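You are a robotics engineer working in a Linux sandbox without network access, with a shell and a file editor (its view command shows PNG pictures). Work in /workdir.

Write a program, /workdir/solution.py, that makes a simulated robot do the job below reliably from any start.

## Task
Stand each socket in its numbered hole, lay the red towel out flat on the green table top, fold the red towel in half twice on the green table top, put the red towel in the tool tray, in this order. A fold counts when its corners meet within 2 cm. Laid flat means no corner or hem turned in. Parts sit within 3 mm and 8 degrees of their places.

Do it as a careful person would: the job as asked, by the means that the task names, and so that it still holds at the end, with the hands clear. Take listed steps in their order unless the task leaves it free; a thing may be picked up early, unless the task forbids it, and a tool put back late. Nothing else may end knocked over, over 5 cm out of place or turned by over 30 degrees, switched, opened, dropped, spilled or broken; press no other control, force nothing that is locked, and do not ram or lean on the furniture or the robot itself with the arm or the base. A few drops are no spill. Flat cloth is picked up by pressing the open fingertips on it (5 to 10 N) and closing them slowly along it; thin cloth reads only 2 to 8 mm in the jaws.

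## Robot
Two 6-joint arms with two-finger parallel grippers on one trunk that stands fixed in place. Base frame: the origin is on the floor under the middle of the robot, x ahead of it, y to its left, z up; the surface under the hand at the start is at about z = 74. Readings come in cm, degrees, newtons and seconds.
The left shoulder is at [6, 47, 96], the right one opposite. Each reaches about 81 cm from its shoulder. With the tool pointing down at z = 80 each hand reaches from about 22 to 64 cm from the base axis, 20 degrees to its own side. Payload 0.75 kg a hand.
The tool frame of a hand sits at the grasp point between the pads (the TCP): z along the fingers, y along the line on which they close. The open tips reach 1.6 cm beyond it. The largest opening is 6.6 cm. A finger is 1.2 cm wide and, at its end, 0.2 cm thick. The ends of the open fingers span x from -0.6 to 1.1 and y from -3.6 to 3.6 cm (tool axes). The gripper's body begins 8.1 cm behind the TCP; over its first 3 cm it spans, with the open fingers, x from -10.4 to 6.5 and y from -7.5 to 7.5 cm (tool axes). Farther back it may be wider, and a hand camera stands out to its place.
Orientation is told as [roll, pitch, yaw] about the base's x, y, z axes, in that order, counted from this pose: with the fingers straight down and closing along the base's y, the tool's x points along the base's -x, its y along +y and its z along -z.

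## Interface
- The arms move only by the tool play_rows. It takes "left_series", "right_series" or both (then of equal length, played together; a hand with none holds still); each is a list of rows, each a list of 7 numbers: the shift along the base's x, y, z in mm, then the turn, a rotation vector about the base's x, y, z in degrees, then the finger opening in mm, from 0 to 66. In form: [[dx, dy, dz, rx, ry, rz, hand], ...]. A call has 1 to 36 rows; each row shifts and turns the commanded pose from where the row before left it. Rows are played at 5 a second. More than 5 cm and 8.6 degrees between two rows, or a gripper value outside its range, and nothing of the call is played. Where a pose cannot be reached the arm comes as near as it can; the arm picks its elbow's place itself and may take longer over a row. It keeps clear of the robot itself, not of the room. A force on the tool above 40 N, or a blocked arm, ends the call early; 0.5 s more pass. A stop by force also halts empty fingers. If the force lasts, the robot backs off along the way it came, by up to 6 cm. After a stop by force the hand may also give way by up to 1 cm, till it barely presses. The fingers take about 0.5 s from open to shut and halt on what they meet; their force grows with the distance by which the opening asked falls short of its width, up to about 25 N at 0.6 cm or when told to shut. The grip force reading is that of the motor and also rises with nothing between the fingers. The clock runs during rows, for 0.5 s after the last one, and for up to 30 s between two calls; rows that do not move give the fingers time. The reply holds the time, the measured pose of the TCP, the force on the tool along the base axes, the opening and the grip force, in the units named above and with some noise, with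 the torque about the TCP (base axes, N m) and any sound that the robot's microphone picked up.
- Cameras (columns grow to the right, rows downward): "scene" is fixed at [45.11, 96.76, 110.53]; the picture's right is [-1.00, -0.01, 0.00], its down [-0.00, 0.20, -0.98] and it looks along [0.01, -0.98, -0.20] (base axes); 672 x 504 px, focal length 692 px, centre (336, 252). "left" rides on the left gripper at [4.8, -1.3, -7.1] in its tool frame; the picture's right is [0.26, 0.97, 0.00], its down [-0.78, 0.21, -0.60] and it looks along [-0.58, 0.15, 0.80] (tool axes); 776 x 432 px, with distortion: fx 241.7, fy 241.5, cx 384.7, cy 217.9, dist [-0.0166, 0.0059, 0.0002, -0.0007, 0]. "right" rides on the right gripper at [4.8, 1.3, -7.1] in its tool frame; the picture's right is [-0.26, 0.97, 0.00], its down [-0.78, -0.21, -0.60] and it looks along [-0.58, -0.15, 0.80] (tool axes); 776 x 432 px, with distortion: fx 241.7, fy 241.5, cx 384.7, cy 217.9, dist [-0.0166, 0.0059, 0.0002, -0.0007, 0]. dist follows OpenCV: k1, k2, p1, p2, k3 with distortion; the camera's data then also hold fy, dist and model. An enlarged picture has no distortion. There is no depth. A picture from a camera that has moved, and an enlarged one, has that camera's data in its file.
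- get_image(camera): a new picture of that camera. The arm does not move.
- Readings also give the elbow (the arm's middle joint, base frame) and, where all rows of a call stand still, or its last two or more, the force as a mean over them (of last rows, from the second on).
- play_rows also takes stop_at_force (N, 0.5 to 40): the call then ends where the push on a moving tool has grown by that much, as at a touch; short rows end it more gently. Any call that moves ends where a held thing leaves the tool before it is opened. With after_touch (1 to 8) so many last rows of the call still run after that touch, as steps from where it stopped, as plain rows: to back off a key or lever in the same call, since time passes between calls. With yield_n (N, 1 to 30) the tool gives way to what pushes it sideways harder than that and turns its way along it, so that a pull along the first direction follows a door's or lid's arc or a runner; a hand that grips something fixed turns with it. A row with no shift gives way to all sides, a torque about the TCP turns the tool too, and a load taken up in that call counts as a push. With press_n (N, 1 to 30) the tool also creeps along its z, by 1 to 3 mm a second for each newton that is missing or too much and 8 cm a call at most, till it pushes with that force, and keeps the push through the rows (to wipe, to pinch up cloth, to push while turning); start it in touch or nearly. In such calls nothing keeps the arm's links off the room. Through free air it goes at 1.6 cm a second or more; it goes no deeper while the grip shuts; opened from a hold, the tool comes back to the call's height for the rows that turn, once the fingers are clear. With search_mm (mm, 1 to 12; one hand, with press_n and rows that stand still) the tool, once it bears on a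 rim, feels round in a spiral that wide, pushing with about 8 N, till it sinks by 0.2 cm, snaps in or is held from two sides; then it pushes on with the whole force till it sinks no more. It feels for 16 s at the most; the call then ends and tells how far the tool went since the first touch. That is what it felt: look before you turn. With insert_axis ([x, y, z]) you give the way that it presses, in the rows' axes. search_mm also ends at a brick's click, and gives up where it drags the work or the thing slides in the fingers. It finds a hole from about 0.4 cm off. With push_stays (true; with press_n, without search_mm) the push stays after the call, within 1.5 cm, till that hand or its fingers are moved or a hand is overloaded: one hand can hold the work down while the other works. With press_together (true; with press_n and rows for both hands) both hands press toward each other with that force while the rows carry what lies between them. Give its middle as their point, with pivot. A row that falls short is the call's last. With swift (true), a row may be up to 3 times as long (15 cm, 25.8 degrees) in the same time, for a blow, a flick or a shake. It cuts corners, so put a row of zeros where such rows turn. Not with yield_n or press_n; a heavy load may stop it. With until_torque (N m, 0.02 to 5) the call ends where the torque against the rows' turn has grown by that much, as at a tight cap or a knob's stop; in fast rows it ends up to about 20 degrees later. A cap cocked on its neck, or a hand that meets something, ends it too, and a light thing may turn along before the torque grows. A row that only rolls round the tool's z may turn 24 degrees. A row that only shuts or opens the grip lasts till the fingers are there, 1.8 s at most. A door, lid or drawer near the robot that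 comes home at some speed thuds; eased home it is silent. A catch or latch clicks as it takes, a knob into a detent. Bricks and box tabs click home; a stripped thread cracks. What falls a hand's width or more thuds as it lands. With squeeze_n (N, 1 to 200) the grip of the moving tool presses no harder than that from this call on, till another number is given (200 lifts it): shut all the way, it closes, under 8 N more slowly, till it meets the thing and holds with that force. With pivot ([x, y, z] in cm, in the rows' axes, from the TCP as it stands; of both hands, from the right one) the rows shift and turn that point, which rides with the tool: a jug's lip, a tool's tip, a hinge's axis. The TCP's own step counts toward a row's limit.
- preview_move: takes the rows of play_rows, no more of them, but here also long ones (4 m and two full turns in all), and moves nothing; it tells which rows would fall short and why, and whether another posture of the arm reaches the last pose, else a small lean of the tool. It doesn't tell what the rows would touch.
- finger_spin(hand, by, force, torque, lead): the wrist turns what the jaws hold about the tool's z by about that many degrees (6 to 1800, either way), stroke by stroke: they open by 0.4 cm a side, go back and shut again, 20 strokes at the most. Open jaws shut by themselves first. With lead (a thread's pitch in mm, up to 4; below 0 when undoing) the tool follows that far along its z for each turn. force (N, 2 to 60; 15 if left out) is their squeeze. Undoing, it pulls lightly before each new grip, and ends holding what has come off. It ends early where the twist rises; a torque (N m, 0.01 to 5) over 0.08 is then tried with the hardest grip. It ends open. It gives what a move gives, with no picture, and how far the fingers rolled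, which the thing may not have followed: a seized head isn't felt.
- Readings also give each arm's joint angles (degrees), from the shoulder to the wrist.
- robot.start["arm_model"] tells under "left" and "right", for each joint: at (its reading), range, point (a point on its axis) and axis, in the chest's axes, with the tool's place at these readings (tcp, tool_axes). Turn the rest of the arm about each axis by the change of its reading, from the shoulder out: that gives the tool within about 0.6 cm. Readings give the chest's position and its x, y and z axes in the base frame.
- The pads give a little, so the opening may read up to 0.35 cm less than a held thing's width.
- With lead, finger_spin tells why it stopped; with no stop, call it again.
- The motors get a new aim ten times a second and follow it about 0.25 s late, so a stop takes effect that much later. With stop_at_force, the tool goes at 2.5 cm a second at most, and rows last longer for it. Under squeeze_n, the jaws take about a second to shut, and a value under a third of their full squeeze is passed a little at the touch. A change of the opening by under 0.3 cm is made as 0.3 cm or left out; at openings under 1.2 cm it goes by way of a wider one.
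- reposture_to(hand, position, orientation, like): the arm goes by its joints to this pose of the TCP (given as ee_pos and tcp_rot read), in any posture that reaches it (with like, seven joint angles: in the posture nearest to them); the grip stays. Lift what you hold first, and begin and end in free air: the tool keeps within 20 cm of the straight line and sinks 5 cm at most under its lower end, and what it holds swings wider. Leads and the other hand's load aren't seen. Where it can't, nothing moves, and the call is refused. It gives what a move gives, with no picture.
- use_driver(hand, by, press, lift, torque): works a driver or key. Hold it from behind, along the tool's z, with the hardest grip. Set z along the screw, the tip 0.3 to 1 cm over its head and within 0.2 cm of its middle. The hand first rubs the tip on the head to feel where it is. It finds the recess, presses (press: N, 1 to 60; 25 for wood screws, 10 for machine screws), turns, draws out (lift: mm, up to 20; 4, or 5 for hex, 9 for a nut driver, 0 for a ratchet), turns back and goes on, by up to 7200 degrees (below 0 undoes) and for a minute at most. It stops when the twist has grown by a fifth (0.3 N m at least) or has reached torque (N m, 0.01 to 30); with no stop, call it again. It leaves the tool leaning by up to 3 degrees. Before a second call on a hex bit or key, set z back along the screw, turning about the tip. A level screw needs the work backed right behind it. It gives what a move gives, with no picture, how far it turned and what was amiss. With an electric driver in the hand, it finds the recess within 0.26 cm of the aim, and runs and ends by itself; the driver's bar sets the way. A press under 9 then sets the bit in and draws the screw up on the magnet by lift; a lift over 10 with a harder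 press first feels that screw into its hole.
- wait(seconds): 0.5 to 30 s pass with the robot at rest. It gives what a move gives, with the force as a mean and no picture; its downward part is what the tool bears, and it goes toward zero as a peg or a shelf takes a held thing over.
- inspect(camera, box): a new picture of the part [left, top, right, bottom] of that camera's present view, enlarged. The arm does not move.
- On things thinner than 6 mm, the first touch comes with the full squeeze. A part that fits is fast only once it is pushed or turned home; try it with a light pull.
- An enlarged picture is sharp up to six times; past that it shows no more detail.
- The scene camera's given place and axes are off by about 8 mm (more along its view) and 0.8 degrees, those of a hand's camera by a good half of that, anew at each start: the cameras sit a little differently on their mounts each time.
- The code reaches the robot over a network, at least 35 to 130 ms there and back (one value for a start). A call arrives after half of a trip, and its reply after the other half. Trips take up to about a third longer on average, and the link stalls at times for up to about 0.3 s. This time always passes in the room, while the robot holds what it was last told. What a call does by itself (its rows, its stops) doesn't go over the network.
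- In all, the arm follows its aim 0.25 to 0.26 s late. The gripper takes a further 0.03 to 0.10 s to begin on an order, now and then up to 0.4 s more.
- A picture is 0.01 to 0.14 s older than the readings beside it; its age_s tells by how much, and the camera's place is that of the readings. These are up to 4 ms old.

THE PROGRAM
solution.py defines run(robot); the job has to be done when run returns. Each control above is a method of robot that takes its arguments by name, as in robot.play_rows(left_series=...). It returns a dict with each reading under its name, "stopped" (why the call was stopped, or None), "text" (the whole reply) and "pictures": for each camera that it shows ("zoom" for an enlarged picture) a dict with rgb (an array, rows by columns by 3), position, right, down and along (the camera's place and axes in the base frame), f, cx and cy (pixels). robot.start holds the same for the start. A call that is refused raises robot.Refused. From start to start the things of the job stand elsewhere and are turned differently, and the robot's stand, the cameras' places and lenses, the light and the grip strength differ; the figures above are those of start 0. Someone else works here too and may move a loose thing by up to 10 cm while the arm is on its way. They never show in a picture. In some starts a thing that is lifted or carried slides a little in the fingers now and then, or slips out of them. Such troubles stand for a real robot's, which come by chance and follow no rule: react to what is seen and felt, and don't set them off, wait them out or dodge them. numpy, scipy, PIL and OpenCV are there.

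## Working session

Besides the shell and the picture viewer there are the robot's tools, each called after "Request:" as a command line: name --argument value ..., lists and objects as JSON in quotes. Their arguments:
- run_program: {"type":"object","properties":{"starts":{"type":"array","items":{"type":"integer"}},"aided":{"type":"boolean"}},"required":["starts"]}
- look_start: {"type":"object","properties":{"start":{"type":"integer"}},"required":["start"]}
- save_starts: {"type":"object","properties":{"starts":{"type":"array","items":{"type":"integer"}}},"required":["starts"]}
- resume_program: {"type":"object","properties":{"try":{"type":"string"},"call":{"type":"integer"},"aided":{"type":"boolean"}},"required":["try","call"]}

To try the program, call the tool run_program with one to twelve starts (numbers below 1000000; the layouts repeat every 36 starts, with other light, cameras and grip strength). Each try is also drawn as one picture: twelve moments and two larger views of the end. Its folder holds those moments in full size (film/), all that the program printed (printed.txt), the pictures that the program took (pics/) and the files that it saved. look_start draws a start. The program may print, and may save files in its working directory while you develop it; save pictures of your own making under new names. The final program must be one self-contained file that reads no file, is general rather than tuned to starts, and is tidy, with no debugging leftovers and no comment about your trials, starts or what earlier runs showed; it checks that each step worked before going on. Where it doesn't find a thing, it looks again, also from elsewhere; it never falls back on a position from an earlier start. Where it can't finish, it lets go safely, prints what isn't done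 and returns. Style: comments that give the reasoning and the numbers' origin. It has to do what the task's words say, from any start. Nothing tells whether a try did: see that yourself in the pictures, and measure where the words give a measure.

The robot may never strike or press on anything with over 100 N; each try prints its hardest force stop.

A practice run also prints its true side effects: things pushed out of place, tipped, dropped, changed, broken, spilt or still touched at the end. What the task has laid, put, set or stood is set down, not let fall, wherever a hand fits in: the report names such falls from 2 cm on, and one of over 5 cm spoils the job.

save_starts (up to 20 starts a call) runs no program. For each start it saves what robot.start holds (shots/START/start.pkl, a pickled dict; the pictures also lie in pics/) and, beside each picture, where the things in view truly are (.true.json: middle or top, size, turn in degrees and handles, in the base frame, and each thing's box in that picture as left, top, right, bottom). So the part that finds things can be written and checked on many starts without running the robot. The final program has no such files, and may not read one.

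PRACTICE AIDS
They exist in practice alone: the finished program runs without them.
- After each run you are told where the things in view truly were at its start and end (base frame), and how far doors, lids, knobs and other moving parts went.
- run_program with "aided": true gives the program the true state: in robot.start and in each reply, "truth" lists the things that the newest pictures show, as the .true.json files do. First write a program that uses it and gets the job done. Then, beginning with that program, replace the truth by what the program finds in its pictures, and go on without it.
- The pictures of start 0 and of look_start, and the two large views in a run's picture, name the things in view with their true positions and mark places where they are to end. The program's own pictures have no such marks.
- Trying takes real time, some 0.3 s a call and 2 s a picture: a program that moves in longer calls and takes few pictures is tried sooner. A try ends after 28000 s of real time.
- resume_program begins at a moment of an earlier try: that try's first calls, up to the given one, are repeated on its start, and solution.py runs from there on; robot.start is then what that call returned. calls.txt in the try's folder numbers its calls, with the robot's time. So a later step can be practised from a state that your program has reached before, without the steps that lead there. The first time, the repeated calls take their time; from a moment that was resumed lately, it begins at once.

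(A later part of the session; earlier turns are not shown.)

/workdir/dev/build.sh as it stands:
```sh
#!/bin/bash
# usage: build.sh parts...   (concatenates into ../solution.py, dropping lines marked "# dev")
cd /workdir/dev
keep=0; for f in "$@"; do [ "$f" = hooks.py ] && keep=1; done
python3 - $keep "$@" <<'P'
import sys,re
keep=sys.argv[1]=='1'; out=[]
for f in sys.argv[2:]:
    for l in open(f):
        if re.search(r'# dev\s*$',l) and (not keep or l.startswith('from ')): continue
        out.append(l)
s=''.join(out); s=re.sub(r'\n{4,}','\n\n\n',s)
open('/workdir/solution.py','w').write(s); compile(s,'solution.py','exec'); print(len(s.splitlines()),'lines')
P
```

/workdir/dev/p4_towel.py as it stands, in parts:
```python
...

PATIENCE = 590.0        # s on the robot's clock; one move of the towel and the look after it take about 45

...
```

```bash
cd /workdir/dev && cp ../solution.py sol_064.py && sed -i 's/^PATIENCE = 590.0        # s on/PATIENCE = 6000.0       # s on/' p4_towel.py && ./build.sh p1_core.py p2_vision.py p3_sockets.py p4_towel.py p5_main.py && diff sol_064.py ../solution.py; cd .. && python3 -c "import solution; print(solution.PATIENCE, solution.run)"; grep -nE "open\(|pickle|note\(|# dev|truth|[Tt]rial|start [0-9]|earlier run" solution.py; grep -n "print(" solution.py | cut -c1-120; sed -n 1,22p solution.py; tail -16 runs/064_start261/calls.txt | cut -c1-130; grep -n -i "force\|stop" runs/064_start237/calls.txt | cut -c1-160 | head -5
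```

```text
2489 lines
1995c1995
< PATIENCE = 590.0        # s on the robot's clock; one move of the towel and the look after it take about 45
---
> PATIENCE = 6000.0       # s on the robot's clock; one move of the towel and the look after it take about 45
6000.0 <function run at 0x7f51cb112c00>
636:        def misses(trial):
637:            return (view.pixels(outline(trial)).mean(1) * normals).sum(1) - goal
779:    values, trials = np.zeros(4), np.random.default_rng(0).normal(size=(250, 4))
781:        values = max([values, *(values + scale * trials * spread)], key=score)
2485:        print("Done: the sockets stand in their holes, and the towel lies folded in the tray.")
2487:        print("Stopped: %s. Not done: %s." % (trouble, "; ".join(STEPS[done:])))
"""Sockets into their block; then the towel: laid flat, folded twice and put in the tray.

Lengths are in cm in the base frame and angles in radians, unless a name says otherwise.
"""
import itertools

import cv2
import numpy as np
from scipy import ndimage, optimize
from scipy.spatial.transform import Rotation

TABLE = 74.0                  # height of the table top (robot description)
UP = np.array([0.0, 0.0, 1.0])
DEG = np.pi / 180
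FULL_OPEN = 6.6               # largest opening of the jaws
TIP = 1.6                     # the fingertips reach this far beyond the TCP


class Trouble(Exception):
    """A step cannot be done; the message says which."""


24 40.5 s play_rows
25 40.6 s get_image
26 42.6 s play_rows
27 45.0 s play_rows
28 46.4 s play_rows
29 47.6 s play_rows
30 50.4 s play_rows
31 50.5 s get_image
32 52.9 s play_rows
33 53.0 s get_image
34 56.2 s play_rows
35 56.3 s get_image
36 59.8 s play_rows
37 59.8 s get_image
38 60.8 s play_rows
39 63.8 s play_rows
```

View /workdir/runs/064_start261/film.png

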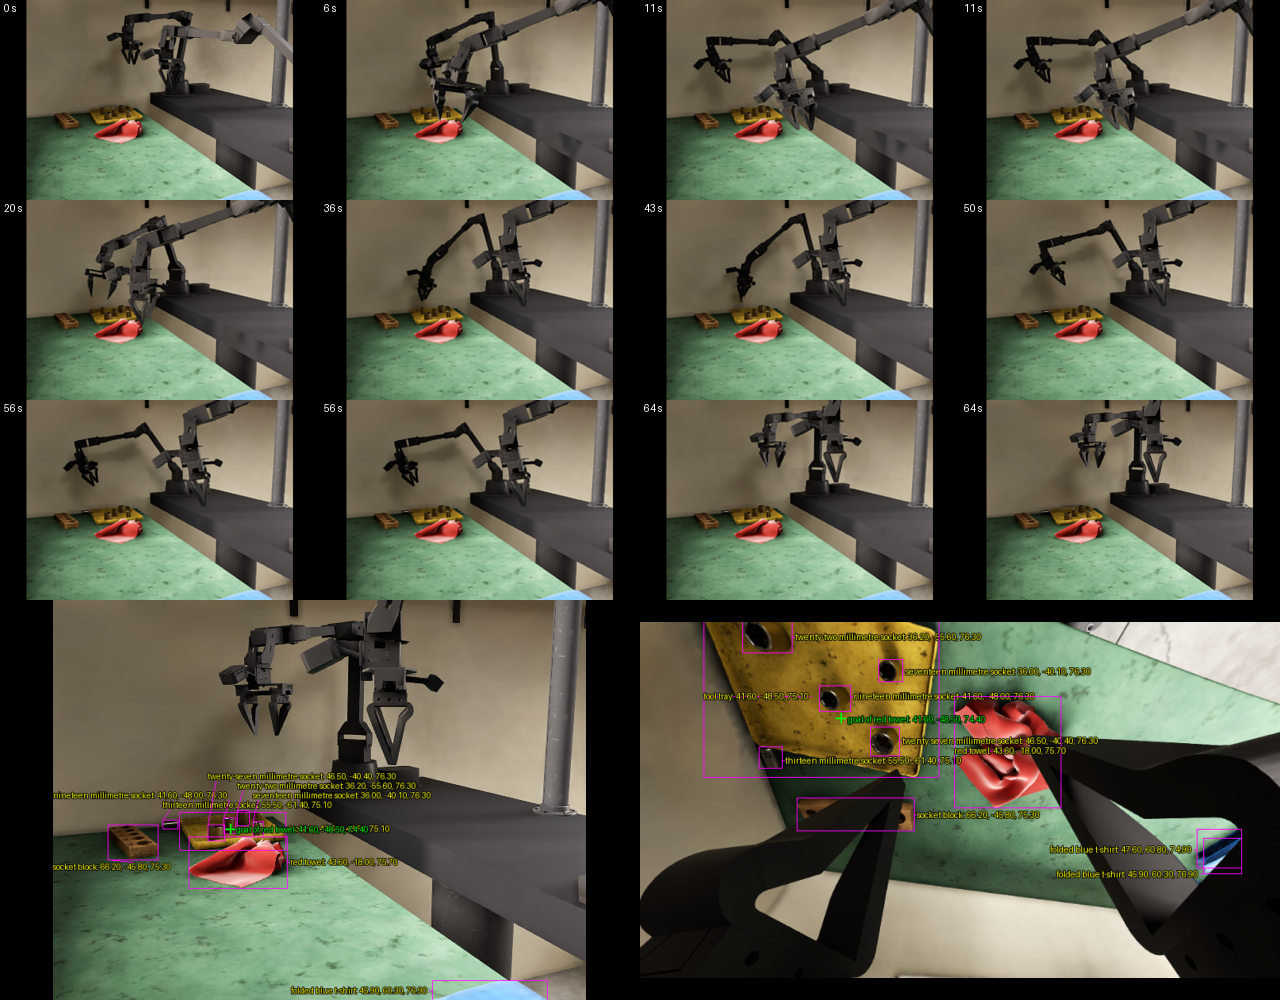

